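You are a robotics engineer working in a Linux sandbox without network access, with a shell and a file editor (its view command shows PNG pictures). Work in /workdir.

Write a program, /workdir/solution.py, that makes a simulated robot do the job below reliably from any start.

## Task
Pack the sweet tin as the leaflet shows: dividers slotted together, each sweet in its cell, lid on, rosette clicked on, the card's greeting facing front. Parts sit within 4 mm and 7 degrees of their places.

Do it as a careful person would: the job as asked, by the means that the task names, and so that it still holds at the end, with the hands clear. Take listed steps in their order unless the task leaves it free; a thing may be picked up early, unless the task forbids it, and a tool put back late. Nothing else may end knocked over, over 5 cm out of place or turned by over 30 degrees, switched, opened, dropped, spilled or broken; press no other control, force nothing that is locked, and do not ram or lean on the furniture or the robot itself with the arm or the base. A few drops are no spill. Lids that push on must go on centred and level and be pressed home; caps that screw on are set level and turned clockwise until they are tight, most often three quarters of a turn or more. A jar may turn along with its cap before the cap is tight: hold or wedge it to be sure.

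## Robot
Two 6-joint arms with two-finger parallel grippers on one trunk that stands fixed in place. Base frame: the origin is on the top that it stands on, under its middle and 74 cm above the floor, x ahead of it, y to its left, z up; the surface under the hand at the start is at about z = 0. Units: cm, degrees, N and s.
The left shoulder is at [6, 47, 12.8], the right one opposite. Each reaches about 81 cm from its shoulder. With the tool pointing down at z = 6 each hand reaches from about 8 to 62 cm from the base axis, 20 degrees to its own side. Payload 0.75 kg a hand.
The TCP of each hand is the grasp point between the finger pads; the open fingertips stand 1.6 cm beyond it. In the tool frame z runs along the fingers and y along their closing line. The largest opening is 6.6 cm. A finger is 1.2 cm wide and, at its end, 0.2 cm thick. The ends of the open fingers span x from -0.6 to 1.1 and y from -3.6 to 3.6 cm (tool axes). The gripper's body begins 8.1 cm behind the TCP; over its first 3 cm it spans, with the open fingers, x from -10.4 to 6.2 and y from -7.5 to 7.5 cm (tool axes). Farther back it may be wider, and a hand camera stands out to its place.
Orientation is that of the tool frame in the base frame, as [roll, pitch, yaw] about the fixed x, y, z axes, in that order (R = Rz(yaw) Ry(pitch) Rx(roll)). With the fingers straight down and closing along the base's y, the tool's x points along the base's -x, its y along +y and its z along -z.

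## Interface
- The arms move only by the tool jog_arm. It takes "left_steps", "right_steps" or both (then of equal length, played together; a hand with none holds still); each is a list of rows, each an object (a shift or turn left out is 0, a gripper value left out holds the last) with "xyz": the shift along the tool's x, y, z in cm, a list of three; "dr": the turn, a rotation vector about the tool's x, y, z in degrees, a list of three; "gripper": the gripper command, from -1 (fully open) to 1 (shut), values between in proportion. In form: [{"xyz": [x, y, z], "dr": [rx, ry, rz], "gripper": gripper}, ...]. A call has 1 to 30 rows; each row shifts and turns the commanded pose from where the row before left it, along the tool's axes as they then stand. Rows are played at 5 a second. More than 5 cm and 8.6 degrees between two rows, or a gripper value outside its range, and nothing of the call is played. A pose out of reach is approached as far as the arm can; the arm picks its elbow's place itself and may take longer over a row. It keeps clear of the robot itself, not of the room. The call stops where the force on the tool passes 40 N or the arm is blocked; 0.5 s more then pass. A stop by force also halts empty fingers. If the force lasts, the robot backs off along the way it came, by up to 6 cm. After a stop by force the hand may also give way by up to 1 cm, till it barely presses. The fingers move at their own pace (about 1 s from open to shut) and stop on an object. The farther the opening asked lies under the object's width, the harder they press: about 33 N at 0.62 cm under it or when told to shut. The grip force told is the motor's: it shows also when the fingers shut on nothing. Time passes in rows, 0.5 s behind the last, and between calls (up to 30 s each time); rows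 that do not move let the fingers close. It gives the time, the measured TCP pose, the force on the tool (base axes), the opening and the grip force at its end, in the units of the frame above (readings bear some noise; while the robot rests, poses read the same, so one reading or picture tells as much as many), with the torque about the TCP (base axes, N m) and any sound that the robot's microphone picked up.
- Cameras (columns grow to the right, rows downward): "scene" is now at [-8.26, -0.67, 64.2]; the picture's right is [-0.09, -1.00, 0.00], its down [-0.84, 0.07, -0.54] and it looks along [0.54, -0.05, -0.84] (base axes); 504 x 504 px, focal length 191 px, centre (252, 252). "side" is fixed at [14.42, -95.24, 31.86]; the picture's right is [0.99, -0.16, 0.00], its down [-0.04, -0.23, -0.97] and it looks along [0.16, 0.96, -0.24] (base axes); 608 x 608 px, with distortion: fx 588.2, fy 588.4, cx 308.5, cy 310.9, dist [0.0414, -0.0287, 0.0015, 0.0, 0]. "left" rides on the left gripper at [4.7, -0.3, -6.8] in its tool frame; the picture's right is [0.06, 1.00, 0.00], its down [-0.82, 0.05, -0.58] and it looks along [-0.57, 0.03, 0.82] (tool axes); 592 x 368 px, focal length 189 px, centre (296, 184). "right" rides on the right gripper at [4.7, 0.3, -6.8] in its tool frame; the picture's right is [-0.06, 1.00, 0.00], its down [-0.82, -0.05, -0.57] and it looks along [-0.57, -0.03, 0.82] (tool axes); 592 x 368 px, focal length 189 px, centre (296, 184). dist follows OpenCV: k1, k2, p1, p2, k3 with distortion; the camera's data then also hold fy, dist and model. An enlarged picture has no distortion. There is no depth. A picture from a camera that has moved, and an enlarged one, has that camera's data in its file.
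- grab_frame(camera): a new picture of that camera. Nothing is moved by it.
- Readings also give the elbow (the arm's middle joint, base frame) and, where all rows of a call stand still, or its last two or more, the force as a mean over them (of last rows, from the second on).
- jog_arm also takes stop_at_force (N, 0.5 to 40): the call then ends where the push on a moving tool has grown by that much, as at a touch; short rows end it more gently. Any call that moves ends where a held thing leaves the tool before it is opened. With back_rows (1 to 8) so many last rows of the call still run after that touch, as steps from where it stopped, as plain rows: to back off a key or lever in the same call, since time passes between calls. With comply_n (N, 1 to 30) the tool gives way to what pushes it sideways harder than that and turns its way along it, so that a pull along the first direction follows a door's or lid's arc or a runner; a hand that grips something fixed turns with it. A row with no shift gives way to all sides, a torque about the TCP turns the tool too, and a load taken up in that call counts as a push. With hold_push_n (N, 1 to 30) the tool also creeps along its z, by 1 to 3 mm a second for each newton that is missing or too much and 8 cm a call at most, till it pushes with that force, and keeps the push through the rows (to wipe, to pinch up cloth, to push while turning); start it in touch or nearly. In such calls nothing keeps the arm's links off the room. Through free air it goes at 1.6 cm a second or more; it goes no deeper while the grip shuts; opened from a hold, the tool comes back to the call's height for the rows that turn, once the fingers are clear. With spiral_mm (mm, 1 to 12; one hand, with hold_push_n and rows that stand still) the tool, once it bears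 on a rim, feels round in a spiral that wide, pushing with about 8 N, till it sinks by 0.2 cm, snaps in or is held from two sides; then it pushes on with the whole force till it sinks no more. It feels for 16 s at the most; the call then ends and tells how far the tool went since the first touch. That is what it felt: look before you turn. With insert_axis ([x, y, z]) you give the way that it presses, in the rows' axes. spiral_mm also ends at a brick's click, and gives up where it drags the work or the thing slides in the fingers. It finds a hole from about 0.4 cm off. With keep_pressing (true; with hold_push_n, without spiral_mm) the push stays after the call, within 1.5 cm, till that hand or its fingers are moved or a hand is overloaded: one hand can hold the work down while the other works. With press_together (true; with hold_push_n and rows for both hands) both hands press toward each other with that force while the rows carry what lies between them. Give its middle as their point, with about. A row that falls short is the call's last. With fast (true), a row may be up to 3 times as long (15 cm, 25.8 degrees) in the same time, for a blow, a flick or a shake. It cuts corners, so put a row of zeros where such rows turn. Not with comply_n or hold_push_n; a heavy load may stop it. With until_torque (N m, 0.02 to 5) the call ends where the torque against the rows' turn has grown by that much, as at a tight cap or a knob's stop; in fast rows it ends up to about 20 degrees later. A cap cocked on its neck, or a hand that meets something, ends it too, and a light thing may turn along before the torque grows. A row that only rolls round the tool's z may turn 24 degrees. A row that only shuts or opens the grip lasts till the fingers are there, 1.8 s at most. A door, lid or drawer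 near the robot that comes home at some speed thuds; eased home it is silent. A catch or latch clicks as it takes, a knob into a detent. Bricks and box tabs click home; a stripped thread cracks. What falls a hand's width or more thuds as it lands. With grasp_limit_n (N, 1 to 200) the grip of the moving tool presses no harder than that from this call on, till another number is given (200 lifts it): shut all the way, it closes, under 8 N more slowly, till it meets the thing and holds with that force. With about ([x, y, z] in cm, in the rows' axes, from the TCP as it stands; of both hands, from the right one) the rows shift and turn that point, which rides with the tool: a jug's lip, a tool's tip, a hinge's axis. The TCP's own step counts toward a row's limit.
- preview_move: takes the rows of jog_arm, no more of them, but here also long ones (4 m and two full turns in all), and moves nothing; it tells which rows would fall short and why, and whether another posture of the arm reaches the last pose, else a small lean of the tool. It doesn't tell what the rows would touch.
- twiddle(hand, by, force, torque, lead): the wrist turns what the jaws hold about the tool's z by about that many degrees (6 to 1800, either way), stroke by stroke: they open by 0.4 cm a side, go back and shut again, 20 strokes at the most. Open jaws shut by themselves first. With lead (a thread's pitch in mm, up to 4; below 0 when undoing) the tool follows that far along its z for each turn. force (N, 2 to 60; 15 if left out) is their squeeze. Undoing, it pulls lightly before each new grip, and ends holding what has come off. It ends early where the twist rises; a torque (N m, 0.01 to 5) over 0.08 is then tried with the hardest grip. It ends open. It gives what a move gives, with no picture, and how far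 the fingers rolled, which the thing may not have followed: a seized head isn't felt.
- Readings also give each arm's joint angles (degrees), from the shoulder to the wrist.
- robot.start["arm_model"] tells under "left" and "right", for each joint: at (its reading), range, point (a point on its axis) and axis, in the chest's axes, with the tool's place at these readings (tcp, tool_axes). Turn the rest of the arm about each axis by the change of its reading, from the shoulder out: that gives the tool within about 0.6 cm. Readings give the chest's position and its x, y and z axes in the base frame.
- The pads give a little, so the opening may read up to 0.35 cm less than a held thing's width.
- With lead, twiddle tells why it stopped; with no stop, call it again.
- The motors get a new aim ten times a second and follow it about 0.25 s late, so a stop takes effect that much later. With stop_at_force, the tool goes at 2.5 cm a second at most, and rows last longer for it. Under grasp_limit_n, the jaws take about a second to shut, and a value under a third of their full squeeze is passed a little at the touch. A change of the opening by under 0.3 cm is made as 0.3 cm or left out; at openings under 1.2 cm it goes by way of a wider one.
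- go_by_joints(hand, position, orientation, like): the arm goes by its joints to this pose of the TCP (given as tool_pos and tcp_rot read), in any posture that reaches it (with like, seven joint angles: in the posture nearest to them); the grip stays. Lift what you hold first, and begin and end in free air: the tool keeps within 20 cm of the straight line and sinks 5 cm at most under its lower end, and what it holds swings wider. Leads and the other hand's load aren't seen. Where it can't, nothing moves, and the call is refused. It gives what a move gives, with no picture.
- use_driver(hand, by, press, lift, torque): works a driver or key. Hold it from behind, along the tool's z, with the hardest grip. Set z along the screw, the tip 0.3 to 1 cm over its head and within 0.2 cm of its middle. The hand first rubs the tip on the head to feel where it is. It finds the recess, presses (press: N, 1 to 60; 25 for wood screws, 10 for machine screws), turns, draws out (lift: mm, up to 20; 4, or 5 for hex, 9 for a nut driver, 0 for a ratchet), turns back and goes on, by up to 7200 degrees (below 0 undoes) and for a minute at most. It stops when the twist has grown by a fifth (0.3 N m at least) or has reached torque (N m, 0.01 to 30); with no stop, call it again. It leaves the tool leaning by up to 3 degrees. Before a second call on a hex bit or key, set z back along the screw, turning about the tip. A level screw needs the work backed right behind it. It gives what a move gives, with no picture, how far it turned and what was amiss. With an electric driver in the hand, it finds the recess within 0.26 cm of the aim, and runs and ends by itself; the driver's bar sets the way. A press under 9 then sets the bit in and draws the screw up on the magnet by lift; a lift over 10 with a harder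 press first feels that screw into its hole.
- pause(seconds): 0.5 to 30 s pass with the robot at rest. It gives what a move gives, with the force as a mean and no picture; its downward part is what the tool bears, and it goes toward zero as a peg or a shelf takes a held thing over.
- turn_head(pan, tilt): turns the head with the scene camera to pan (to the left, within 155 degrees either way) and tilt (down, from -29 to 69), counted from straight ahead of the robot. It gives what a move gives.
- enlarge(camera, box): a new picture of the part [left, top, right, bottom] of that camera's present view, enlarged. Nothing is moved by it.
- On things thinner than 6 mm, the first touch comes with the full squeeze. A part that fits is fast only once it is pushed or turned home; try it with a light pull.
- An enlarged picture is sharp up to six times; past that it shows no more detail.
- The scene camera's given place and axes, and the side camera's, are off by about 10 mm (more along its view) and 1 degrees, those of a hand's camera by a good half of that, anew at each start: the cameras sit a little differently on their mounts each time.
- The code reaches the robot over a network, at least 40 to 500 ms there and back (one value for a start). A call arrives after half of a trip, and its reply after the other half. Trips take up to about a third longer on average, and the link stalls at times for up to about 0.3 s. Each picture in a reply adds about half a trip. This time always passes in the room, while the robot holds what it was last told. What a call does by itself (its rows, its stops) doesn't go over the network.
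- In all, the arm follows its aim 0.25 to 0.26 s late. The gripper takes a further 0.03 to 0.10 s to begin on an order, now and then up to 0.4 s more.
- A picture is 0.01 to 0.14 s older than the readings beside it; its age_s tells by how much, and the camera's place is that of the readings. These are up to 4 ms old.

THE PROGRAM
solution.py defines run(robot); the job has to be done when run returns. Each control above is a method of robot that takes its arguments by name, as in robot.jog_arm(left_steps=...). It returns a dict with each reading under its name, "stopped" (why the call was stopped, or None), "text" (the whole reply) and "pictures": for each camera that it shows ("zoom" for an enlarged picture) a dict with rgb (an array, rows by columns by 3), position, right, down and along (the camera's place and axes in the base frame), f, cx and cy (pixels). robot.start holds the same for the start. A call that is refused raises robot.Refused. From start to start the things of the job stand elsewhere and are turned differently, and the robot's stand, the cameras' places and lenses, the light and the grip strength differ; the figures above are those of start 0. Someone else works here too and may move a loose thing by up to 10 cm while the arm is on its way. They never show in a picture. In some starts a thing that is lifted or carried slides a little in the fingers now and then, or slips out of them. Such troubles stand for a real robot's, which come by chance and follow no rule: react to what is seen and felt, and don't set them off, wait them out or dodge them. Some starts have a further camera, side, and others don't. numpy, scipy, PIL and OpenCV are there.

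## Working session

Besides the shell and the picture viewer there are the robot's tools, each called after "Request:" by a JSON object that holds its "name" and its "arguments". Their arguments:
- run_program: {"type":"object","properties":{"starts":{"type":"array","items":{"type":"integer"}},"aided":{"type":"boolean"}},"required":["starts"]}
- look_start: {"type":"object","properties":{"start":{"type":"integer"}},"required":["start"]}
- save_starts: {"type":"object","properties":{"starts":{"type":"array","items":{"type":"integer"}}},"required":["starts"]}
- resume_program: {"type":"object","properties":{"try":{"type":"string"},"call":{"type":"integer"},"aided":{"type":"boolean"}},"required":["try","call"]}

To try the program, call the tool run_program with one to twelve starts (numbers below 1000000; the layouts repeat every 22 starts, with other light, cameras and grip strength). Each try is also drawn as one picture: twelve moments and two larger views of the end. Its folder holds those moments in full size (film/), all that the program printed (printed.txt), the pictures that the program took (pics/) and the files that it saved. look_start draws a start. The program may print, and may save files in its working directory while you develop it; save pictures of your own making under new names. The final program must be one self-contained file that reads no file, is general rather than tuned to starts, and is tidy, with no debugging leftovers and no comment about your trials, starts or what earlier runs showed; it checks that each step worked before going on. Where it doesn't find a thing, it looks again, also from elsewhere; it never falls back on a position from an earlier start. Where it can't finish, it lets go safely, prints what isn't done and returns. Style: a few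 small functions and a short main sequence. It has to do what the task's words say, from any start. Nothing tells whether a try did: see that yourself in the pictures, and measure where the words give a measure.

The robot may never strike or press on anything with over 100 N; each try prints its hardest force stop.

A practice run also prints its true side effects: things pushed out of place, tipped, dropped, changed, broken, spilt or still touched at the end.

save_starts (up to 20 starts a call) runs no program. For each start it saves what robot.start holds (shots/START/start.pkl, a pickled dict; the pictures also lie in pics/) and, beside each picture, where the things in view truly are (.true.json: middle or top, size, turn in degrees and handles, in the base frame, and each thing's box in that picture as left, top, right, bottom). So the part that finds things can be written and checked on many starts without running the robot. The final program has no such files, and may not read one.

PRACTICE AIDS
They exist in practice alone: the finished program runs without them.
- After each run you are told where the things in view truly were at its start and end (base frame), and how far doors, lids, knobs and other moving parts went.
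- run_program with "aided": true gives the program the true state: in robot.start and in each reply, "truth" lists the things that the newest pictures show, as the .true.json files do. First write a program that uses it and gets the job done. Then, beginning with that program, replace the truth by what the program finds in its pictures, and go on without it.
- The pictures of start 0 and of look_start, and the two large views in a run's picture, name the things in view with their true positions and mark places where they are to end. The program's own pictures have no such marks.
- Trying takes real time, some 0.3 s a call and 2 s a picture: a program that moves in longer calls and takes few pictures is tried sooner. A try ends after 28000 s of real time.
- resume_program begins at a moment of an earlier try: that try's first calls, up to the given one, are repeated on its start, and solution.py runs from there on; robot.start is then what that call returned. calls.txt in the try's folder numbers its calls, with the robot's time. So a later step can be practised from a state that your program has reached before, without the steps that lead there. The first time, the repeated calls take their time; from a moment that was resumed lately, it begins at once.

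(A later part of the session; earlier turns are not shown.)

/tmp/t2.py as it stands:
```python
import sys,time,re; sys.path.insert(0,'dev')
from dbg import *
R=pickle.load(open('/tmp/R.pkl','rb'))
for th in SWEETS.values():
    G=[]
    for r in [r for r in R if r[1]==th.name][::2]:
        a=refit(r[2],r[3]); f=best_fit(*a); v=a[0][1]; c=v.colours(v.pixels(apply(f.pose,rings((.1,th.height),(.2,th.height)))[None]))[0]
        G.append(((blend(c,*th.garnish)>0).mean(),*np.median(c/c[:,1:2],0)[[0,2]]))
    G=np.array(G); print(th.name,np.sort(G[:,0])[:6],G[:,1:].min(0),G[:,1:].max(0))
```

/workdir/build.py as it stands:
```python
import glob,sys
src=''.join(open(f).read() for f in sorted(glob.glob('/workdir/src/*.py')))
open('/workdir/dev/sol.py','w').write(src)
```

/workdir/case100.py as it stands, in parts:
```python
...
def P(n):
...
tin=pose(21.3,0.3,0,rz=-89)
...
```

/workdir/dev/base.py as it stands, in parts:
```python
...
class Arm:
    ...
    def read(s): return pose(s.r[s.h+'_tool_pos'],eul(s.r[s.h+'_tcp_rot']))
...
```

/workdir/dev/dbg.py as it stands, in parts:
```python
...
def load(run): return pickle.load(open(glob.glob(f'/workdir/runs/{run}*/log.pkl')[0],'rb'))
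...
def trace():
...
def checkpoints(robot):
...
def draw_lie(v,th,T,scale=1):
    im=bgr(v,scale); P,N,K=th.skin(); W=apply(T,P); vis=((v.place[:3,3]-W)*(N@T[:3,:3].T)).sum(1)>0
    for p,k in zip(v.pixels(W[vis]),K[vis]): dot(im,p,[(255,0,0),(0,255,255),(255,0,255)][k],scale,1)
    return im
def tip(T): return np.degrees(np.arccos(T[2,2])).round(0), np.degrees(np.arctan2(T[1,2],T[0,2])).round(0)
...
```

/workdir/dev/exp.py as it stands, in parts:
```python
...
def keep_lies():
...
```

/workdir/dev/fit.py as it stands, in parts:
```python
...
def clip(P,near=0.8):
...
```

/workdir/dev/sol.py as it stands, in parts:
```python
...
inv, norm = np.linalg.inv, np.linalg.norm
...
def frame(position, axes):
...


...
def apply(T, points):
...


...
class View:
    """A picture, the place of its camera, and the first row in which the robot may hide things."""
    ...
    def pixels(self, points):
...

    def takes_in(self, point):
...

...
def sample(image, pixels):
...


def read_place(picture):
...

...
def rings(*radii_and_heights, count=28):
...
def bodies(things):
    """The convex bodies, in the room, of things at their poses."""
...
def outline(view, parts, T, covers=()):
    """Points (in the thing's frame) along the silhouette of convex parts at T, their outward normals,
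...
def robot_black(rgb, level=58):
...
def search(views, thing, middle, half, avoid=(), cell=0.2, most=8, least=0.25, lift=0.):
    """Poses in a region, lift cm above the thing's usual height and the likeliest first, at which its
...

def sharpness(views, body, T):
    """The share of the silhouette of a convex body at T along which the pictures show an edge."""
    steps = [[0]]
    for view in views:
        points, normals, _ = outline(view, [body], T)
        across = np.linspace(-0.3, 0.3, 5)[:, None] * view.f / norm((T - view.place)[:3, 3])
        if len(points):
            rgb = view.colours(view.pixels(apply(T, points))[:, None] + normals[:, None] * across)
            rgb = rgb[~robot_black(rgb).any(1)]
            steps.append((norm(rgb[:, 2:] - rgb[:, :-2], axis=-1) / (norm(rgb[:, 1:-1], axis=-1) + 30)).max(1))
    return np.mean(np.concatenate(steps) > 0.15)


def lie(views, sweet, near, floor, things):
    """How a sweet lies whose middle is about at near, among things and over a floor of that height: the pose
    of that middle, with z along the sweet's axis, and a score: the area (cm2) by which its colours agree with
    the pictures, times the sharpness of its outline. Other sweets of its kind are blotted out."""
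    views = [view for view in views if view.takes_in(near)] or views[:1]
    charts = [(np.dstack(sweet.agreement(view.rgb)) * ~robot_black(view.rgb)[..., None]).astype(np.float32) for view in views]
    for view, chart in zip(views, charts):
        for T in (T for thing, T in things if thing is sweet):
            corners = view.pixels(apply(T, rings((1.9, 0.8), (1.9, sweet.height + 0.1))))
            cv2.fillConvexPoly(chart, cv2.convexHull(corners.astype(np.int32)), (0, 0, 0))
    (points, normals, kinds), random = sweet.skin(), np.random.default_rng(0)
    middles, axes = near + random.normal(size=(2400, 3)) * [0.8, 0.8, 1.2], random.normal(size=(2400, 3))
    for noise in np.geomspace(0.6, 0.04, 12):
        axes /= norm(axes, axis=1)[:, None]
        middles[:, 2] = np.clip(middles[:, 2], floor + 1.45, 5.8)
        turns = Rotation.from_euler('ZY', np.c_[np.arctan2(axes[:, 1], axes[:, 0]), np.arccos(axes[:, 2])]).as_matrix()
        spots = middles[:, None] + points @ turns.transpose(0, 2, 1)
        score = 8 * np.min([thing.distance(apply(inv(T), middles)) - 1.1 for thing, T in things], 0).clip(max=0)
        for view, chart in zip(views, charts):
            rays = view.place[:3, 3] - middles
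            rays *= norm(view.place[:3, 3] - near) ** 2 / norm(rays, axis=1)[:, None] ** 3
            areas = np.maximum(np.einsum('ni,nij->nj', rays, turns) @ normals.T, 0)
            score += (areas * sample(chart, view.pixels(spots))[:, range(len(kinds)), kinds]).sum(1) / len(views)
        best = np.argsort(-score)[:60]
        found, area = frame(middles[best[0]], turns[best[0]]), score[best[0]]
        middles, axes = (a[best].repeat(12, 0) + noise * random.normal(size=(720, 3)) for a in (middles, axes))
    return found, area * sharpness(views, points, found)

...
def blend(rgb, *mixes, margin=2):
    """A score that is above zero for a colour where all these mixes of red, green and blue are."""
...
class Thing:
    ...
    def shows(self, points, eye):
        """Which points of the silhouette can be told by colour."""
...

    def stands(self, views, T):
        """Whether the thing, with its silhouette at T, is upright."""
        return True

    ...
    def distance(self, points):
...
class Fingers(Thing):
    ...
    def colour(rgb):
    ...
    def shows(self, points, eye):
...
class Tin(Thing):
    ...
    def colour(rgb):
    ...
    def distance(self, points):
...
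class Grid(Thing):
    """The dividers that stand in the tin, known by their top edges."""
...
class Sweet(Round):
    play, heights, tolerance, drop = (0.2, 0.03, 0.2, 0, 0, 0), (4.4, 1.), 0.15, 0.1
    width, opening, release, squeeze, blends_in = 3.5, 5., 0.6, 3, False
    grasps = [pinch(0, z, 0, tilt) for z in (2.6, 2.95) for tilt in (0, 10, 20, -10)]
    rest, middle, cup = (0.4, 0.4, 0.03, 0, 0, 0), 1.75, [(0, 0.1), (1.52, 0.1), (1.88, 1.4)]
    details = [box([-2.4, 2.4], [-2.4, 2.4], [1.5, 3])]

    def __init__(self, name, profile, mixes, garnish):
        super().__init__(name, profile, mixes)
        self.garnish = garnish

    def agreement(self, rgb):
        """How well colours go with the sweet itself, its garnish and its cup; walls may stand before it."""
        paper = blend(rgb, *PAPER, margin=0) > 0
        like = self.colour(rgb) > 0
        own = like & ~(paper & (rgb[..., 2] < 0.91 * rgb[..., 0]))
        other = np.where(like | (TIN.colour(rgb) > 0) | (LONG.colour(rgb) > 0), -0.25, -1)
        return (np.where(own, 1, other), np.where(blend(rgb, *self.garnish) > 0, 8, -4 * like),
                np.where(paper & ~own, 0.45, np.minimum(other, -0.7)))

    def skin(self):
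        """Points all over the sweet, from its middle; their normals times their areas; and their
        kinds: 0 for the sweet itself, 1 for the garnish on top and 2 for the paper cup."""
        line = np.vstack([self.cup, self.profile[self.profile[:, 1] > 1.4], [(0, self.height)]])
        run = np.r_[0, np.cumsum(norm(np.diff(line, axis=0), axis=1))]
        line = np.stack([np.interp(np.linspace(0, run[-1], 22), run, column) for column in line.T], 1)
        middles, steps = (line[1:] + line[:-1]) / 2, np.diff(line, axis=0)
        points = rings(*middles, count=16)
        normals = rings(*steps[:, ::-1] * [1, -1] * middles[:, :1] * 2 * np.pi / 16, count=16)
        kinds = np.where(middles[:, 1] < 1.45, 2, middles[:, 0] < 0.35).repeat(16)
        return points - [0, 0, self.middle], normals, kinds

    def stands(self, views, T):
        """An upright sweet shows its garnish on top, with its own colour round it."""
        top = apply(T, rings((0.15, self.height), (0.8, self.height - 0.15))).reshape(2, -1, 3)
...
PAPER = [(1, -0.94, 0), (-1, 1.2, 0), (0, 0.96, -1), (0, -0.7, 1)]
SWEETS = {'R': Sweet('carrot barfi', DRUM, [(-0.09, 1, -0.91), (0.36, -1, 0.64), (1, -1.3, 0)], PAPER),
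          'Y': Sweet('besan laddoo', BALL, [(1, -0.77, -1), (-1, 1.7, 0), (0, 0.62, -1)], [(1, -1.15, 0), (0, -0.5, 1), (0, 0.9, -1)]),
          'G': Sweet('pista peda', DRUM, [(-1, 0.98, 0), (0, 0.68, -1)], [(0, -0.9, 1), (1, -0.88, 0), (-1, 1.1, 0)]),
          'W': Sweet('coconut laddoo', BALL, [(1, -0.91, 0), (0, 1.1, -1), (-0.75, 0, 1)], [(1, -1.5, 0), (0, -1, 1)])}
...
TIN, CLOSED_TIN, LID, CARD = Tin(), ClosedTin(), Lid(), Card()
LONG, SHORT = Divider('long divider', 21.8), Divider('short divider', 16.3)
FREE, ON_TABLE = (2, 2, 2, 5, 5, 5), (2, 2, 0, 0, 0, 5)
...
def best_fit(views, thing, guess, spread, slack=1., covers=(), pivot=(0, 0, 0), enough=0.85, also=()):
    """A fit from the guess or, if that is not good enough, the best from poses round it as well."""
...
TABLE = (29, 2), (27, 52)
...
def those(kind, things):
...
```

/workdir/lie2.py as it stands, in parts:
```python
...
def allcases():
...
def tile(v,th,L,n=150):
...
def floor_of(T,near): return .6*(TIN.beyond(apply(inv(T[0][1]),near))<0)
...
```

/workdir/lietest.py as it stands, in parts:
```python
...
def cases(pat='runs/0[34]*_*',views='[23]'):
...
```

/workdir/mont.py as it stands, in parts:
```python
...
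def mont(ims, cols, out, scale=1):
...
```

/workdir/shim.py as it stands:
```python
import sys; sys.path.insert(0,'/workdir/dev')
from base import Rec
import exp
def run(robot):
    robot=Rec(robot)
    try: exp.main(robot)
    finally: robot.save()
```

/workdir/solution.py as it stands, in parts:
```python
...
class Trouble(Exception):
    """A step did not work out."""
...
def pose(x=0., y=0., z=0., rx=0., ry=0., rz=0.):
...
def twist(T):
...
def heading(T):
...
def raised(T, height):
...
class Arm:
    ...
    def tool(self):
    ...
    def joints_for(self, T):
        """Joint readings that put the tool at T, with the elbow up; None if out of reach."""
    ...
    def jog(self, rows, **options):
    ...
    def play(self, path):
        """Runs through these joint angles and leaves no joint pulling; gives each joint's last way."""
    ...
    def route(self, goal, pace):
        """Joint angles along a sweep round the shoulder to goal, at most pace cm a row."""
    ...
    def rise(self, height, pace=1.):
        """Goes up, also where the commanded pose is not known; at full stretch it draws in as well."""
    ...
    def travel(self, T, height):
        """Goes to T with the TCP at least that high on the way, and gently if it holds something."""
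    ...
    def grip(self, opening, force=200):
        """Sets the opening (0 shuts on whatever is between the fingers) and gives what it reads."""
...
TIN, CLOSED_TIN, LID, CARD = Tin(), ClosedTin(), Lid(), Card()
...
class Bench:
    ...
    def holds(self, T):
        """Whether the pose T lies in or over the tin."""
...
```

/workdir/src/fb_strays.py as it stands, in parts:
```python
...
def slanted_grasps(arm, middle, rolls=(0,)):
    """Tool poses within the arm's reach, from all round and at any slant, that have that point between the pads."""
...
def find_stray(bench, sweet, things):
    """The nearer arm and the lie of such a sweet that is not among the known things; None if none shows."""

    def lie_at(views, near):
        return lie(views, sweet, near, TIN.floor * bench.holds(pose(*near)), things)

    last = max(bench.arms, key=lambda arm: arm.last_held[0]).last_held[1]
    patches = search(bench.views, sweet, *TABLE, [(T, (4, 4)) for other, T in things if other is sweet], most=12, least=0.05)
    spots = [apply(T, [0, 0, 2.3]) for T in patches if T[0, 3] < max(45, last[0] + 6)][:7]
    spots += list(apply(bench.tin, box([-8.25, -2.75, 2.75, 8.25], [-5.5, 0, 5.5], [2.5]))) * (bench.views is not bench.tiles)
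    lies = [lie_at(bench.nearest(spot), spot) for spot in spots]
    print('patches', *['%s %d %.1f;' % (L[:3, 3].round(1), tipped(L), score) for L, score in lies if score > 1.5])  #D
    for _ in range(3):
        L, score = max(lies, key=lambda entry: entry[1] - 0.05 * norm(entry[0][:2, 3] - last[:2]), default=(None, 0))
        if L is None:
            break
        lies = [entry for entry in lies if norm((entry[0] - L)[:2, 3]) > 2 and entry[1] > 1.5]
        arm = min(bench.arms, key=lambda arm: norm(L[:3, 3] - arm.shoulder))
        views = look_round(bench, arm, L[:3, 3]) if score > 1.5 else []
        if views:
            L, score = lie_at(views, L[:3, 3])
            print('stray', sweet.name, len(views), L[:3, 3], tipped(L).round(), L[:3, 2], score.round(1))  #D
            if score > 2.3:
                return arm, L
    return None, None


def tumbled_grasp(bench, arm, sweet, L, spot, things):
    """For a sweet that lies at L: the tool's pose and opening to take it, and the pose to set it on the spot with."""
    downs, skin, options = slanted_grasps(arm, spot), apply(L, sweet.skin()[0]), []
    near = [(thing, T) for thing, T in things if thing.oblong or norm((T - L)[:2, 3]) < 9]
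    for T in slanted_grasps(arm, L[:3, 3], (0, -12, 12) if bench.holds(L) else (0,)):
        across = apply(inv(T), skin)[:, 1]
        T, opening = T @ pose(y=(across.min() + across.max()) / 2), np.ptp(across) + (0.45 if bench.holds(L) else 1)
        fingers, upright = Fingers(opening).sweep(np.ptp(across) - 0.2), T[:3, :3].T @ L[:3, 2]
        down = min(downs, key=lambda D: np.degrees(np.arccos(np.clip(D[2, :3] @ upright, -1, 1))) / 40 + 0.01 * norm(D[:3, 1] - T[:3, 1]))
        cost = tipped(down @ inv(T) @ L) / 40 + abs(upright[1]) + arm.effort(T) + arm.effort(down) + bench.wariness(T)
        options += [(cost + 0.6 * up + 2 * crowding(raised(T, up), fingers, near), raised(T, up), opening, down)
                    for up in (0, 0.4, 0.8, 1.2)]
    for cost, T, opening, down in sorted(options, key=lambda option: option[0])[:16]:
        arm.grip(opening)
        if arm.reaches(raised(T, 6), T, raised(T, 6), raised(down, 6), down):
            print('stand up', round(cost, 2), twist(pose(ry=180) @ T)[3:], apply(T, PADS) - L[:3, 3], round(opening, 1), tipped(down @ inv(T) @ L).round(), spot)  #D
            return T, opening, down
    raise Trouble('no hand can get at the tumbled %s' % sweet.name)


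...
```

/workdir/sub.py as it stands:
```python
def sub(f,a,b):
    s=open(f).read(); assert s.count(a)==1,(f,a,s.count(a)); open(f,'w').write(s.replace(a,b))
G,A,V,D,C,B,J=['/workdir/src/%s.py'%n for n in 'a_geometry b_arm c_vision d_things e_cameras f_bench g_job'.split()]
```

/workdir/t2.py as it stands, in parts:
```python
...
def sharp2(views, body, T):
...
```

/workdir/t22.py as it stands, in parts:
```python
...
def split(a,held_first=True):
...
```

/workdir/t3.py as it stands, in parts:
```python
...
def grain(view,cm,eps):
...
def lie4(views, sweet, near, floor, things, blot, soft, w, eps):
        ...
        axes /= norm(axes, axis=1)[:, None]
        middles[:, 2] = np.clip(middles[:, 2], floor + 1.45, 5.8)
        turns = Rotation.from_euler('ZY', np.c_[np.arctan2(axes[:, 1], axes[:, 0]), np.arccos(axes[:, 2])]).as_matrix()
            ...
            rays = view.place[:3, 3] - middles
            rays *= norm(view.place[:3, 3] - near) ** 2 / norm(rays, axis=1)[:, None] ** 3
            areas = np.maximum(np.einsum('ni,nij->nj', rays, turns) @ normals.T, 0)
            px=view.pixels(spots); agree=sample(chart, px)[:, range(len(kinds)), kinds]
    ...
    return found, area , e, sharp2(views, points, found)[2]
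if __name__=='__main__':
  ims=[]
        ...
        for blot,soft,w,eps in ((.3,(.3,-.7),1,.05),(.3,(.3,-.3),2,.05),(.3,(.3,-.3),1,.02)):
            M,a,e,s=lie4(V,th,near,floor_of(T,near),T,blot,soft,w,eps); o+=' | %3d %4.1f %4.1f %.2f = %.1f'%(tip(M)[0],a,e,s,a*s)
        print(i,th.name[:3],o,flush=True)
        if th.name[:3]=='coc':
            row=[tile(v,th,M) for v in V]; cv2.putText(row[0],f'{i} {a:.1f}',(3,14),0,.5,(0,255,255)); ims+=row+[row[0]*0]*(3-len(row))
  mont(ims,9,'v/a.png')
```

View /workdir/v/a.png

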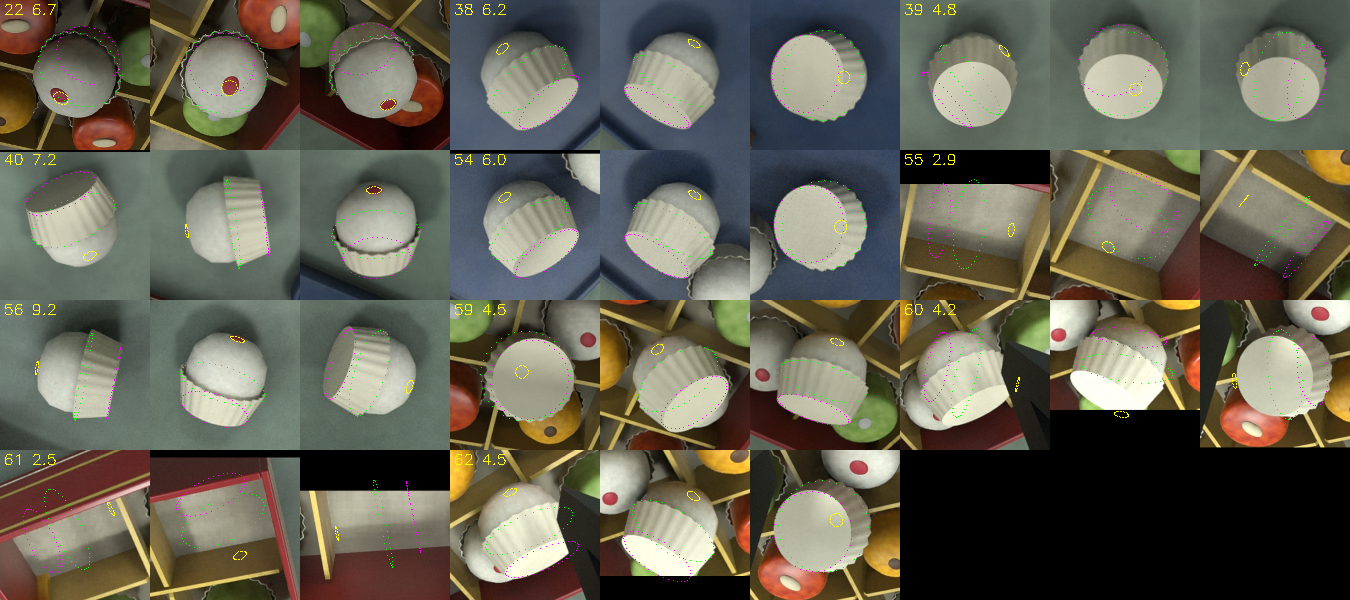

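```bash
cd /workdir; cat > t4.py <<'E'
from t2 import *
from t3 import grain
def agreement(self, rgb, soft):
    glare=rgb.min(-1)>215
    paper = (blend(rgb, *PAPER, margin=0) > 0)|glare
    like = self.colour(rgb) > 0
    own = like & ~(paper & (rgb[..., 2] < 0.91 * rgb[..., 0])|glare)
    other = np.where(like | (TIN.colour(rgb) > 0) | (LONG.colour(rgb) > 0), -0.25, -1)
    a=np.where(own, 1, np.where(like,soft[0],other)); c=np.where(paper & ~own, 0.45, np.where(paper,soft[1],np.minimum(other, -0.7)))
    return (a, np.where(blend(rgb, *self.garnish) > 0, 8, -4 * like),c)
def lie4(views, sweet, near, floor, things, blot, soft, w, wr, eps=.04,seed=0):
    views = [view for view in views if view.takes_in(near)] or views[:1]
    charts = [(np.dstack(agreement(sweet,view.rgb,soft)) * ~robot_black(view.rgb)[..., None]).astype(np.float32) for view in views]
    grains=[grain(v,v.f/norm(v.place[:3,3]-near),eps).astype(np.float32) for v in views]
    for view, chart in zip(views, charts):
        m=np.ones(chart.shape[:2],np.float32)
        for T in (T for thing, T in things if thing is sweet):
            corners = view.pixels(apply(T, rings((1.9, 0.8), (1.9, sweet.height + 0.1))))
            cv2.fillConvexPoly(m, cv2.convexHull(corners.astype(np.int32)), blot)
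        chart*=m[...,None]
    (points, normals, kinds), random = sweet.skin(), np.random.default_rng(seed)
    z=points[:,2]+sweet.middle; r=norm(points[:,:2],axis=1)
    W=np.where(np.hypot(r-1.52,z-.1)<.2,-wr,w*((z>.2)&(z<1.25))); pl=np.flatnonzero(W); W=W[pl]
    middles, axes = near + random.normal(size=(2400, 3)) * [0.8, 0.8, 1.2], random.normal(size=(2400, 3))
    for k,noise in enumerate(np.geomspace(0.6, 0.04, 12)):
        axes /= norm(axes, axis=1)[:, None]
        middles[:, 2] = np.clip(middles[:, 2], floor + 1.45, 5.8)
        turns = Rotation.from_euler('ZY', np.c_[np.arctan2(axes[:, 1], axes[:, 0]), np.arccos(axes[:, 2])]).as_matrix()
        spots = middles[:, None] + points @ turns.transpose(0, 2, 1)
        score = 8 * np.min([thing.distance(apply(inv(T), middles)) - 1.1 for thing, T in things], 0).clip(max=0); ex=0*score
        for view, chart, G in zip(views, charts,grains):
            rays = view.place[:3, 3] - middles
            rays *= norm(view.place[:3, 3] - near) ** 2 / norm(rays, axis=1)[:, None] ** 3
            areas = np.maximum(np.einsum('ni,nij->nj', rays, turns) @ normals.T, 0)
            px=view.pixels(spots); agree=sample(chart, px)[:, range(len(kinds)), kinds]
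            score += (areas * agree).sum(1) / len(views)
            ang=2*np.angle((px[:,pl+16]-px[:,pl])@[1,1j]); g=sample(G,px[:,pl])
            ex-=(W*areas[:,pl]*(agree[:,pl]>0)*(g[...,0]*np.cos(ang)+g[...,1]*np.sin(ang))).sum(1)/len(views)
        score+=ex
        best = np.argsort(-score)[:60]
        found, area, e = frame(middles[best[0]], turns[best[0]]), score[best[0]], ex[best[0]]
        middles, axes = (a[best].repeat(12, 0) + noise * random.normal(size=(720, 3)) for a in (middles, axes))
        axes[::2]+=2*random.normal(size=(360,3))*(k<8)
    return found, area , e, sharp2(views, points, found)[2]
if __name__=='__main__':
  ims=[]
  for i,(tag,V,th,near,T) in enumerate(allcases()):
    if i in (5,14,16,17,22,28,33,38,39,40,47,50,55,56,57,59,60,61,62):
        o=''
        for blot,soft,w,wr in ((.3,(0,-.7),1,0),(.3,(.2,-.5),1,0),(.3,(0,-.7),1,1),(.3,(.2,-.5),1,1)):
            M,a,e,s=lie4(V,th,near,floor_of(T,near),T,blot,soft,w,wr); o+=' | %3d %4.1f %4.1f %.2f = %.1f'%(tip(M)[0],a,e,s,a*s)
        print(i,th.name[:3],o,flush=True)
        if th.name[:3]=='coc':
            row=[tile(v,th,M) for v in V]; cv2.putText(row[0],f'{i} {a:.1f}',(3,14),0,.5,(0,255,255)); ims+=row+[row[0]*0]*(3-len(row))
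  mont(ims,9,'v/a.png')
E
python t4.py
```

```text
5 pis  |  91  7.1  1.5 0.73 = 5.2 |  91  7.1  1.5 0.73 = 5.2 |  96  7.5  1.9 0.70 = 5.2 |  96  7.5  1.9 0.70 = 5.2
14 car  |  94  5.0  1.2 0.77 = 3.8 |  94  5.0  1.2 0.77 = 3.8 |  94  5.2  1.5 0.73 = 3.8 |  94  5.2  1.5 0.73 = 3.8
16 bes  |  27  2.3  0.2 0.46 = 1.0 |  27  2.3  0.2 0.46 = 1.0 |  25  2.3  0.3 0.43 = 1.0 |  25  2.3  0.3 0.43 = 1.0
17 bes  |  31  2.3  0.1 0.44 = 1.0 |  31  2.3  0.1 0.44 = 1.0 |  27  2.1  0.3 0.47 = 1.0 |  27  2.1  0.3 0.47 = 1.0
22 coc  |  22  5.6  0.0 0.90 = 5.0 |  22  6.3  0.1 0.88 = 5.5 |  22  5.6  0.1 0.81 = 4.6 |  21  6.3  0.0 0.89 = 5.6
28 car  | 174  5.3  0.7 0.96 = 5.1 | 174  5.3  0.7 0.96 = 5.1 | 177  7.1  2.5 0.96 = 6.8 | 177  7.1  2.5 0.96 = 6.8
33 car  | 159  2.0  0.2 0.34 = 0.7 | 159  2.0  0.2 0.34 = 0.7 | 158  1.8 -0.0 0.34 = 0.6 | 158  1.8 -0.0 0.34 = 0.6
38 coc  | 141  5.9  1.4 0.97 = 5.7 | 136  6.1  1.6 0.97 = 5.8 | 138  5.9  1.6 0.95 = 5.6 | 137  6.1  1.6 0.98 = 6.0
39 coc  | 172  4.5  0.5 0.86 = 3.9 | 122  4.5  0.9 0.85 = 3.8 | 174  4.9  0.9 0.88 = 4.3 | 174  4.9  0.8 0.90 = 4.5
40 coc  |  95  6.9  1.2 0.88 = 6.1 |  92  7.0  1.3 0.89 = 6.3 |  93  7.1  1.5 0.89 = 6.3 |  93  7.2  1.5 0.87 = 6.3
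47 car  | 158  2.7  0.1 0.27 = 0.7 | 158  2.7  0.1 0.27 = 0.7 | 160  2.6  0.0 0.30 = 0.8 | 160  2.6  0.0 0.30 = 0.8
50 car  | 160  3.1  0.5 0.24 = 0.7 | 160  3.1  0.5 0.24 = 0.7 | 164  2.9  0.6 0.30 = 0.9 | 164  2.9  0.6 0.30 = 0.9
55 coc  | 153  2.5  0.5 0.16 = 0.4 | 131  2.7  0.6 0.30 = 0.8 | 151  2.4  0.5 0.16 = 0.4 | 132  2.6  0.6 0.30 = 0.8
56 coc  | 101  8.9  1.9 0.90 = 8.0 | 101  8.9  1.9 0.91 = 8.1 | 101  9.0  2.0 0.92 = 8.3 | 100  9.1  2.2 0.94 = 8.6
57 pis  | 177  5.1  0.1 0.79 = 4.0 | 177  5.1  0.1 0.79 = 4.0 | 177  6.6  1.7 0.80 = 5.3 | 177  6.6  1.7 0.80 = 5.3
59 coc  | 147  3.8  1.3 0.84 = 3.2 | 148  4.2  1.3 0.85 = 3.6 | 149  4.4  2.0 0.85 = 3.7 | 146  4.8  1.9 0.88 = 4.2
60 coc  | 148  4.7  1.7 0.85 = 4.0 | 145  4.9  1.7 0.85 = 4.2 | 147  4.9  2.0 0.87 = 4.3 | 145  5.2  2.0 0.83 = 4.3
61 coc  | 136  2.0  0.6 0.23 = 0.5 | 133  2.2  0.7 0.23 = 0.5 | 136  1.9  0.5 0.21 = 0.4 | 132  2.2  0.6 0.26 = 0.6
62 coc  | 147  4.3  1.6 0.83 = 3.6 | 147  4.6  1.7 0.88 = 4.1 | 144  4.4  1.8 0.85 = 3.8 | 144  4.8  1.8 0.87 = 4.1
```

```bash
cd /workdir; python - <<'E'
from sub import *
S='/workdir/src/fb_strays.py'
s=open(V).read(); a=s.index('def sharpness(')
s=s[:a]+'''def sharpness(views, body, T):
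    """The share of the silhouette of a convex body at T along which the pictures show an edge."""
    steps = [[0]]
    for view in views:
        points, normals, _ = outline(view, [body], T)
        if len(points):
            out = normals[:, None] * 0.15 * view.f / norm((T - view.place)[:3, 3])
            pixels, on = view.pixels(apply(T, points))[:, None] + out * [[-1], [0], [1]], out[..., ::-1] * [1, -1]
            across, along = (norm(view.colours(pixels + step) - view.colours(pixels - step), axis=-1) for step in (out, on))
            rgb = view.colours(pixels)
            steps.append(((across - 2 * along) / (norm(rgb, axis=-1) + 30)).max(1)[~robot_black(rgb).any(1)])
    return np.mean(np.concatenate(steps) > 0.1)


def grain(view, point):
    """Which way lines run in the picture of things near that point: cosine and sine of twice their angle,
    times how plain they are."""
    cm = view.f / norm(view.place[:3, 3] - point)
    down, right = np.gradient(cm * np.log(cv2.GaussianBlur(view.rgb.mean(-1), (0, 0), max(0.04 * cm, 0.7)) + 20))
    moments = cv2.GaussianBlur(np.dstack([down ** 2 - right ** 2, -2 * down * right, down ** 2 + right ** 2]), (0, 0), 0.1 * cm)
    return (moments[..., :2] / (moments[..., 2:] + 0.04)).astype(np.float32)


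def agreement_chart(view, sweet, things):
    """How well each pixel goes with the parts of a sweet; it counts less where a known one of its kind shows."""
    weight = np.float32(~robot_black(view.rgb))
    for T in (T for thing, T in things if thing is sweet):
        corners = view.pixels(apply(T, rings((1.9, 0.8), (1.9, sweet.height + 0.1))))
        cv2.fillConvexPoly(weight, cv2.convexHull(corners.astype(np.int32)), 0.3)
    return np.float32(np.dstack(sweet.agreement(view.rgb)) * (weight * ~robot_black(view.rgb))[..., None])


def lie(views, sweet, near, floor, things):
    """How a sweet lies whose middle is about at near, among things and over a floor of that height: the pose
    of that middle, with z along the sweet's axis, and a score: the area (cm2) by which its colours and creases
    agree with the pictures, times the sharpness of its outline."""
    views = [view for view in views if view.takes_in(near)] or views[:1]
    charts = [(view, agreement_chart(view, sweet, things), grain(view, near)) for view in views]
    (points, normals, kinds, creases), random = sweet.skin(), np.random.default_rng(0)
    creased = np.flatnonzero(creases)
    middles, axes = near + random.normal(size=(2400, 3)) * [0.8, 0.8, 1.2], random.normal(size=(2400, 3))
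    for noise in np.geomspace(0.6, 0.04, 12):
        axes /= norm(axes, axis=1)[:, None]
        middles[:, 2] = np.clip(middles[:, 2], floor + 1.45, 5.8)
        turns = Rotation.from_euler('ZY', np.c_[np.arctan2(axes[:, 1], axes[:, 0]), np.arccos(axes[:, 2])]).as_matrix()
        spots = middles[:, None] + points @ turns.transpose(0, 2, 1)
        score = 8 * np.min([thing.distance(apply(inv(T), middles)) - 1.1 for thing, T in things], 0).clip(max=0)
        for view, colours, lines in charts:
            rays, pixels = view.place[:3, 3] - middles, view.pixels(spots)
            rays *= norm(view.place[:3, 3] - near) ** 2 / norm(rays, axis=1)[:, None] ** 3
            areas = np.maximum(np.einsum('ni,nij->nj', rays, turns) @ normals.T, 0)
            agree = sample(colours, pixels)[:, range(len(kinds)), kinds]
            upward = np.exp(2j * np.angle((pixels[:, creased + sweet.meridians] - pixels[:, creased]) @ [1, 1j]))
            agree[:, creased] += (agree[:, creased] > 0) * creases[creased] * (sample(lines, pixels[:, creased]) @ [1, -1j] * upward).real
            score += (areas * agree).sum(1) / len(views)
        best = np.argsort(-score)[:60]
        found, area = frame(middles[best[0]], turns[best[0]]), score[best[0]]
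        middles, axes = (a[best].repeat(12, 0) + noise * random.normal(size=(720, 3)) for a in (middles, axes))
        axes[::2] += 2 * (noise > 0.1) * random.normal(size=(360, 3))
    return found, area * sharpness(views, points, found)
'''
open(V,'w').write(s)
s=open(D).read(); a=s.index('    def agreement('); b=s.index('    def stands(self, views, T):\n        """An upright')
s=s[:a]+'''    def agreement(self, rgb):
        """How well colours go with the sweet itself, its garnish and its cup; walls may stand before it."""
        like, glare = self.colour(rgb) > 0, rgb.min(-1) > 215
        paper = (blend(rgb, *PAPER, margin=0) > 0) | glare
        own = like & ~glare & ~(paper & (rgb[..., 2] < 0.91 * rgb[..., 0]))
        wall = (TIN.colour(rgb) > 0) | (LONG.colour(rgb) > 0)
        return (np.select([own, like, wall], [1, 0.2, -0.25], -1), np.where(blend(rgb, *self.garnish) > 0, 8, -4 * like),
                np.select([paper & ~own, paper, like | wall], [0.45, -0.5, -0.7], -1))

    def skin(self):
        """Points all over the sweet, from its middle; their normals times their areas; their kinds: 0 for the
        sweet itself, 1 for the garnish and 2 for the paper cup; and 1 on its pleats, -1 on the edge of its foot."""
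        line = np.vstack([self.cup, self.profile[self.profile[:, 1] > 1.4], [(0, self.height)]])
        run = np.r_[0, np.cumsum(norm(np.diff(line, axis=0), axis=1))]
        line = np.stack([np.interp(np.linspace(0, run[-1], 22), run, column) for column in line.T], 1)
        middles, steps = (line[1:] + line[:-1]) / 2, np.diff(line, axis=0)
        points = rings(*middles, count=self.meridians) - [0, 0, self.middle]
        normals = rings(*steps[:, ::-1] * [1, -1] * middles[:, :1] * 2 * np.pi / self.meridians, count=self.meridians)
        kinds = np.where(middles[:, 1] < 1.45, 2, middles[:, 0] < 0.35)
        creases = np.where(norm(middles - self.cup[1], axis=1) < 0.2, -1, abs(middles[:, 1] - 0.72) < 0.52)
        return points, normals, kinds.repeat(self.meridians), creases.repeat(self.meridians)

'''+s[b:]
open(D,'w').write(s)
sub(D,"    rest, middle, cup = (0.4, 0.4, 0.03, 0, 0, 0), 1.75, [(0, 0.1), (1.52, 0.1), (1.88, 1.4)]","    rest, middle, meridians, cup = (0.4, 0.4, 0.03, 0, 0, 0), 1.75, 16, [(0, 0.1), (1.52, 0.1), (1.88, 1.4)]")
E
sed -i 's/P,N,K=th.skin()/P,N,K,_=th.skin()/g' dev/dbg.py; python build.py; cat > t5.py <<'E'
from lie2 import *
import time
true={}
for i,(tag,V,th,near,T) in enumerate(allcases()):
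    t=time.process_time(); L,s=lie(V,th,near,floor_of(T,near),T); print(i,th.name[:3],'%d %.1f;'%(tip(L)[0],s),end=' ',flush=True)
    if s>2.4: true.setdefault(tag.split('#')[0],[]).append((th.name,L[:3,3],int(tag.split('#')[1])))
print(time.process_time()-t)
pickle.dump(true,open('/tmp/true.pkl','wb'))
E
python t5.py
```

```text
0 car 28 10.9; 1 car 3 10.0; 2 pis 95 7.6; 3 car 8 5.5; 4 bes 32 10.5; 5 pis 96 5.2; 6 car 94 8.9; 7 car 99 6.5; 8 car 97 7.8; 9 car 99 8.1; 10 car 95 6.3; 11 car 97 9.1; 12 bes 103 7.9; 13 bes 6 8.9; 14 car 94 3.8; 15 car 97 9.1; 16 bes 25 1.0; 17 bes 27 1.0; 18 bes 41 0.9; 19 car 97 8.5; 20 car 16 7.1; 21 pis 44 8.9; 22 coc 21 5.6; 23 car 13 5.5; 24 car 96 9.2; 25 car 102 5.6; 26 car 98 7.8; 27 pis 81 4.0; 28 car 177 6.8; 29 car 92 0.4; 30 car 127 0.4; 31 car 138 0.4; 32 car 135 0.6; 33 car 158 0.6; 34 car 135 0.5; 35 car 105 0.6; 36 car 136 0.5; 37 car 139 0.5; 38 coc 137 6.0; 39 coc 174 4.5; 40 coc 93 6.3; 41 car 143 0.6; 42 car 143 0.5; 43 car 119 0.5; 44 car 89 0.0; 45 car 34 0.0; 46 car 54 0.0; 47 car 160 0.8; 48 car 32 0.4; 49 car 178 0.2; 50 car 164 0.9; 51 car 115 0.5; 52 car 128 0.5; 53 car 125 0.5; 54 coc 135 5.5; 55 coc 132 0.8; 56 coc 100 8.6; 57 pis 177 5.3; 58 pis 97 9.0; 59 coc 146 4.2; 60 coc 145 4.3; 61 coc 132 0.6; 62 coc 144 4.1; 2.372009797000004
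```

```bash
cd /workdir; cat > t6.py <<'E'
from lie2 import *
true=pickle.load(open('/tmp/true.pkl','rb')); A=[];B=[]
for run,k,V,th,L,near,T,s in cases('runs/0[34]*_*','1'):
    if run[:3]<'040': continue
    M,t=lie(V,th,near,floor_of(T,near),T); tag=run[1:3]+'_'+run[9:]
    ok=any(n==th.name and norm((M[:3,3]-p)[:2])<2.5 and 0<kk-int(k)<25 for n,p,kk in true.get(tag,[]))
    (A if ok else B).append('%s %s %.1f>%.1f f%d'%(tag,th.name[:3],s,t,V[0].f) if ok or t>1.2 else '.')
print('true',A); print('false',len(B),[b for b in B if b!='.'])
import case100 as c
W=SWEETS['W']; T=[(TIN,c.tin)]+[(t,c.tin@p) for t,p in c.packed]
for n in (876,887,888,886,885):
    v=View(c.P(n),read_place(c.P(n)),np.array([1,1,1.]))
    if n==876:
        fit=best_fit([v],Tin(Grid(those(Divider,c.packed))),c.tin,FREE,2.5,bodies([(t,c.tin@p) for t,p in those(Sweet,c.packed)])); lev=c.tin@inv(fit.pose); print(fit.quality)
    v.place=lev@v.place
    if v.takes_in(np.array([24.8,-.3,4])): M,t=lie([v],W,np.array([25.5,-.3,2.7]),.6,T); print(n,M[:3,3],tip(M),t)
E
python t6.py
```

```text
true []
false 0 []
0.8375091090625053
876 [24.24 -0.33  5.79] (np.float64(144.0), np.float64(-179.0)) 5.099685511762467
886 [24.27 -0.29  5.79] (np.float64(146.0), np.float64(178.0)) 4.5380353572906955
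```

```bash
cd /workdir; grep -c ' lie 1' runs/0[34]*/printed.txt | grep -v ':0'; grep -h 'patches\|^stray' runs/040*/printed.txt runs/041*/printed.txt | cut -c1-250 | head -40; grep -n 'lie' runs/041_start97/printed.txt | head
```

```text
runs/037_start46/printed.txt:18
runs/037_start47/printed.txt:2
runs/037_start57/printed.txt:8
runs/037_start62/printed.txt:12
runs/038_start48/printed.txt:35
runs/038_start53/printed.txt:36
runs/038_start61/printed.txt:49
runs/038_start69/printed.txt:15
runs/039_start71/printed.txt:31
patches [39.7 15.6  4.4] 108 9.3; [10.9 -9.4  5.8] 84 11.3; [ 28.2 -44.5   1.7] 79 3.6; [17.   2.5  5. ] 99 3.7; [11.5 -1.2  5.1] 107 3.6; [21.8  3.5  5.7] 91 3.4; [ 11.  -10.    5.8] 84 11.4;
stray coconut laddoo 3 [41.77 15.81  2.88] 41.0 [-0.08 -0.65  0.76] 7.9
patches [11.7 18.5  3. ] 55 9.7; [11.  -9.6  5.8] 88 11.5; [ 28.1 -43.7   1.9] 87 3.3; [16.5  2.4  5.7] 101 3.9; [11.4 -1.3  5.5] 104 3.5; [21.8  3.4  5.8] 93 3.3; [11.  -9.6  5.8] 88 11.4;
stray coconut laddoo 3 [11.82 18.37  2.31] 62.0 [-0.73 -0.5   0.47] 7.6
patches [17.2 15.   4. ] 84 8.9; [11.  -9.5  5.8] 85 11.5; [ 28.1 -43.7   2. ] 84 3.6; [17.1  2.4  4.8] 94 3.8; [11.4 -1.7  5.7] 125 3.8; [11.  -9.8  5.8] 87 11.4; [22.4  3.6  4.6] 98 3.3;
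stray coconut laddoo 3 [18.18 15.46  1.96] 89.0 [-0.84 -0.54  0.02] 8.0
patches [40.9 45.9  1.5] 1 7.0; [41.  45.9  1.4] 3 7.2; [13.1 -4.2  5.8] 162 5.2; [24.3  5.4  5.2] 108 5.5; [13.1  0.   5.8] 157 5.2;
stray carrot barfi 3 [14.99  1.5   2.05] 149.0 [ 0.5   0.09 -0.86] 1.4
stray carrot barfi 3 [26.15  6.92  2.05] 143.0 [ 0.59  0.05 -0.8 ] 1.5
stray carrot barfi 3 [14.74 -6.32  2.26] 125.0 [ 0.07 -0.82 -0.57] 1.8
patches [20.5 -4.8  2. ] 166 2.6; [14.6 11.6  2. ] 171 2.4; [20.4 11.2  2. ] 179 2.3; [25.2 11.6  2.1] 176 2.3; [14.9  6.1  2. ] 167 1.5; [25.3  7.2  2.1] 163 2.1; [26.9  0.4  2. ] 115 2.8; [20.4 -4.1  2.1] 169 2.3; [26.8 -4.7  2. ] 127 3.0;
stray carrot barfi 3 [26.94  1.02  2.07] 109.0 [ 0.92 -0.21 -0.32] 2.5
stray carrot barfi 3 [20.09 -6.22  2.05] 129.0 [ 0.05 -0.77 -0.64] 2.2
stray carrot barfi 3 [13.92 11.74  2.06] 163.0 [-0.3  -0.03 -0.95] 1.5
patches [12.7 10.8  5.8] 87 11.5; [27.7 24.1  4.7] 72 10.3; [12.8 -4.3  5.8] 86 11.3; [23.5  1.   5.8] 39 10.5; [ 26.9 -34.9   1.6] 90 3.5; [13.   4.   5.1] 95 3.7; [12.7 -4.5  5.8] 84 11.4;
stray coconut laddoo 3 [28.96 24.88  2.64] 58.0 [-0.8   0.27  0.54] 7.7
patches [35.3  9.3  2.3] 97 9.4; [12.7 10.8  5.8] 85 11.5; [12.7 -4.2  5.8] 84 10.6; [23.5  0.7  5.8] 39 11.1; [ 26.9 -34.5   1.5] 124 3.6; [23.5  0.4  5.8] 39 11.1; [13.3  4.   5.1] 89 3.2;
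stray coconut laddoo 3 [25.59  0.99  2.05] 93.0 [ 1.   -0.06 -0.05] 5.4
patches [34.  9.  4.] 97 9.5; [12.7 11.   5.8] 88 11.5; [12.7 -4.4  5.8] 83 10.9; [23.5  0.7  5.8] 38 11.1; [ 26.5 -34.    1.8] 116 3.6; [ 26.6 -34.1   1.6] 115 3.6; [12.7 -4.4  5.8] 85 11.2;
stray coconut laddoo 3 [25.61  1.14  2.05] 101.0 [ 0.96  0.2  -0.2 ] 5.5
patches [35.3  9.3  2.3] 97 9.4; [12.7 10.8  5.8] 84 11.5; [12.7 -4.5  5.8] 83 11.5; [23.5  1.1  5.8] 38 10.4; [ 26.7 -34.2   1.5] 118 3.7; [ 26.7 -34.2   1.7] 119 3.6; [12.7 -4.7  5.8] 85 11.4;
stray coconut laddoo 3 [35.67  9.43  1.92] 98.0 [-0.44  0.88 -0.14] 9.2
patches [33.6  0.9  3. ] 177 5.4;
stray pista peda 3 [34.32  0.84  1.65] 179.0 [ 0.   -0.01 -1.  ] 4.6
patches [12.8 17.7  1.5] 96 6.7;
stray pista peda 3 [12.61 17.42  1.79] 96.0 [-0.47  0.87 -0.11] 7.8
329:  #267 lie 6 -0.7
330:  #268 lie 6 0.3
331:  #269 lie 6 -1.5
332:  #270 lie 6 -0.4
333:  #271 lie 6 5.4
334:  #272 lie 6 0.0
335:  #273 lie 6 -1.4
337:  #274 lie 3 4.6
345:  #294 lie 6 6.7
346:  #295 lie 6 -0.6
```

```bash
cd /workdir; sed -i "s/cases('runs\/0\[34\]\*_\*','1')/cases('runs\/04*_*','[146]')/; s/(A if ok else B).append('%s %s %.1f>%.1f f%d'%(tag,th.name\[:3\],s,t,V\[0\].f)/(A if ok else B).append('%s %s %s %.1f>%.1f'%(tag,th.name[:3],M[:3,3].round(),s,t)/" t6.py; cat >> t6.py <<'E'
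V=[View(c.P(n),lev@read_place(c.P(n))) for n in range(885,891)]
things=T
P=search(V,W,*TABLE,[(Q,(4,4)) for o,Q in things if o is W],most=12,least=.05)
for Q in [Q for Q in P if Q[0,3]<45][:7]:
    s=apply(Q,[0,0,2.3]); M,t=lie(V,W,s,floor_of(T,s),T); print(s,M[:3,3],tip(M)[0],t.round(1))
E
python t6.py
```

```text
true ['40_71 coc [42. 16.  2.] 9.3>5.3', '40_71 coc [12. 19.  2.] 9.7>4.9', '40_71 coc [18. 16.  2.] 8.9>6.7', '40_79 coc [30. 25.  1.] 10.3>5.4', '41_97 pis [33.  1.  3.] 5.4>6.5', '41_97 pis [13. 18.  1.] 6.7>6.4']
false 42 ['40_71 coc [11. -9.  6.] 11.3>1.7', '40_79 car [41. 46.  1.] 7.0>4.8', '40_79 car [13. -5.  6.] 5.2>1.6', '40_79 car [25.  5.  4.] 5.5>1.2', '40_79 car [13. -0.  6.] 5.2>2.3', '40_79 coc [13. 11.  6.] 11.5>1.8', '40_79 coc [13. -5.  6.] 11.3>1.6', '40_79 coc [24.  1.  5.] 10.5>1.6', '40_79 coc [35.  9.  3.] 9.4>9.1', '40_79 coc [35.  9.  3.] 9.5>9.2']
0.8375091090625053
876 [24.24 -0.33  5.79] (np.float64(144.0), np.float64(-179.0)) 5.099685511762467
886 [24.27 -0.29  5.79] (np.float64(146.0), np.float64(178.0)) 4.5380353572906955
[15.66 -8.14  2.7 ] [14.72 -7.04  5.42] 132.0 2.1
[25.66  0.26  2.7 ] [24.27 -0.3   5.8 ] 147.0 5.0
[15.26 -6.14  2.7 ] [14.94 -7.39  4.95] 113.0 2.4
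[ 26.06 -40.14   2.7 ] [ 26.52 -39.61   1.59] 96.0 0.3
[ 25.86 -36.94   2.7 ] [ 26.29 -39.24   2.03] 98.0 0.2
[20.66 -4.94  2.7 ] [19.79 -5.24  4.48] 133.0 0.4
[15.46  0.26  2.7 ] [14.69  0.62  5.08] 69.0 0.5
```

```bash
cd /workdir; python - <<'E'
from sub import *
S='/workdir/src/fb_strays.py'
sub(S,"            if score > 2.3:","            if score > 1.8:")
sub(S,'''    for T in slanted_grasps(arm, L[:3, 3], (0, -12, 12) if bench.holds(L) else (0,)):''','''    in_cell = bench.holds(L) and L[2, 3] < 3.5
    for T in slanted_grasps(arm, L[:3, 3], (0, -12, 12) if in_cell else (0,)):''')
sub(S,"(0.45 if bench.holds(L) else 1)","(0.45 if in_cell else 1)")
E
python build.py; cp shim.py solution.py; cat > dev/exp_inj.py <<'E'
from dbg import *
from exp_full import keep_lies
def inject(robot,P):
    rng=np.random.default_rng(int(abs(robot.start['left_tool_pos'][0]*1000+robot.start['right_tool_pos'][1]*100))+len(robot.start['text']))
    carry=sol.carry; done=set()
    def new(bench,errand):
        arm=errand.arm; k=len(bench.packed); th=errand.thing
        if k in done or rng.random()>P.get(th.name[:3],0):
            done.add(k); return carry(bench,errand)
        done.add(k); arm.rise(2.,.7); goal=bench.tin@errand.goal
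        if th is LID:
            arm.rise(4.5,2.); u=rng.uniform(.3,.97); A=arm.tool; B=raised(goal,3.4)@inv(arm.load); q=arm.route(arm.joints_for(B),2.)
            arm.play(q[:max(1,int(u*len(q)))]); print('INJECT drop lid',u,twist(arm.tool@arm.load))
            arm.load=None; arm.grip(4.); raise Trouble('injected drop')
        for _ in range(50):
            xy=errand.source[:3,3]+rng.uniform(.15,.95)*(goal[:3,3]-errand.source[:3,3]) if rng.random()<.3 else apply(bench.tin,[rng.uniform(-11,11),rng.uniform(-8,8),0])
            T=pose(xy[0],xy[1],6.6,rz=heading(arm.tool@pose(rz=90))-90)@pose(ry=rng.uniform(-25,20),rx=rng.uniform(-10,10))@pose(rz=90-heading(arm.tool@pose(rz=90)))@pose(*-(arm.tool@arm.load)[:3,3])@arm.tool
            if arm.joints_for(T) is not None: break
        arm.travel(T,10); print('INJECT drop',th.name,xy.round(1))
        arm.load=None; d=inv(arm.tool)[:3,:3]@np.r_[rng.normal(size=2),0]; d*=rng.uniform(0,1.5)/norm(d)
        arm.jog([row(np.r_[d,0,0,0])]+[row(np.r_[d,0,0,0])|{'gripper':-.5}]*2); arm.command=None
        raise Trouble('injected drop')
    sol.carry=new
def main(robot):
    trace(); checkpoints(robot); keep_lies(); inject(robot,{'coc':1,'lid':1,'bes':.15,'pis':.15})
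    sol.run(robot)
    print('-'*2400)
E
cp dev/exp_inj.py dev/exp.py; (cd dev; python -c "import exp"); df -h /workdir | tail -1
```

```text
/dev/vda        252G   14G   68G  17% /
```

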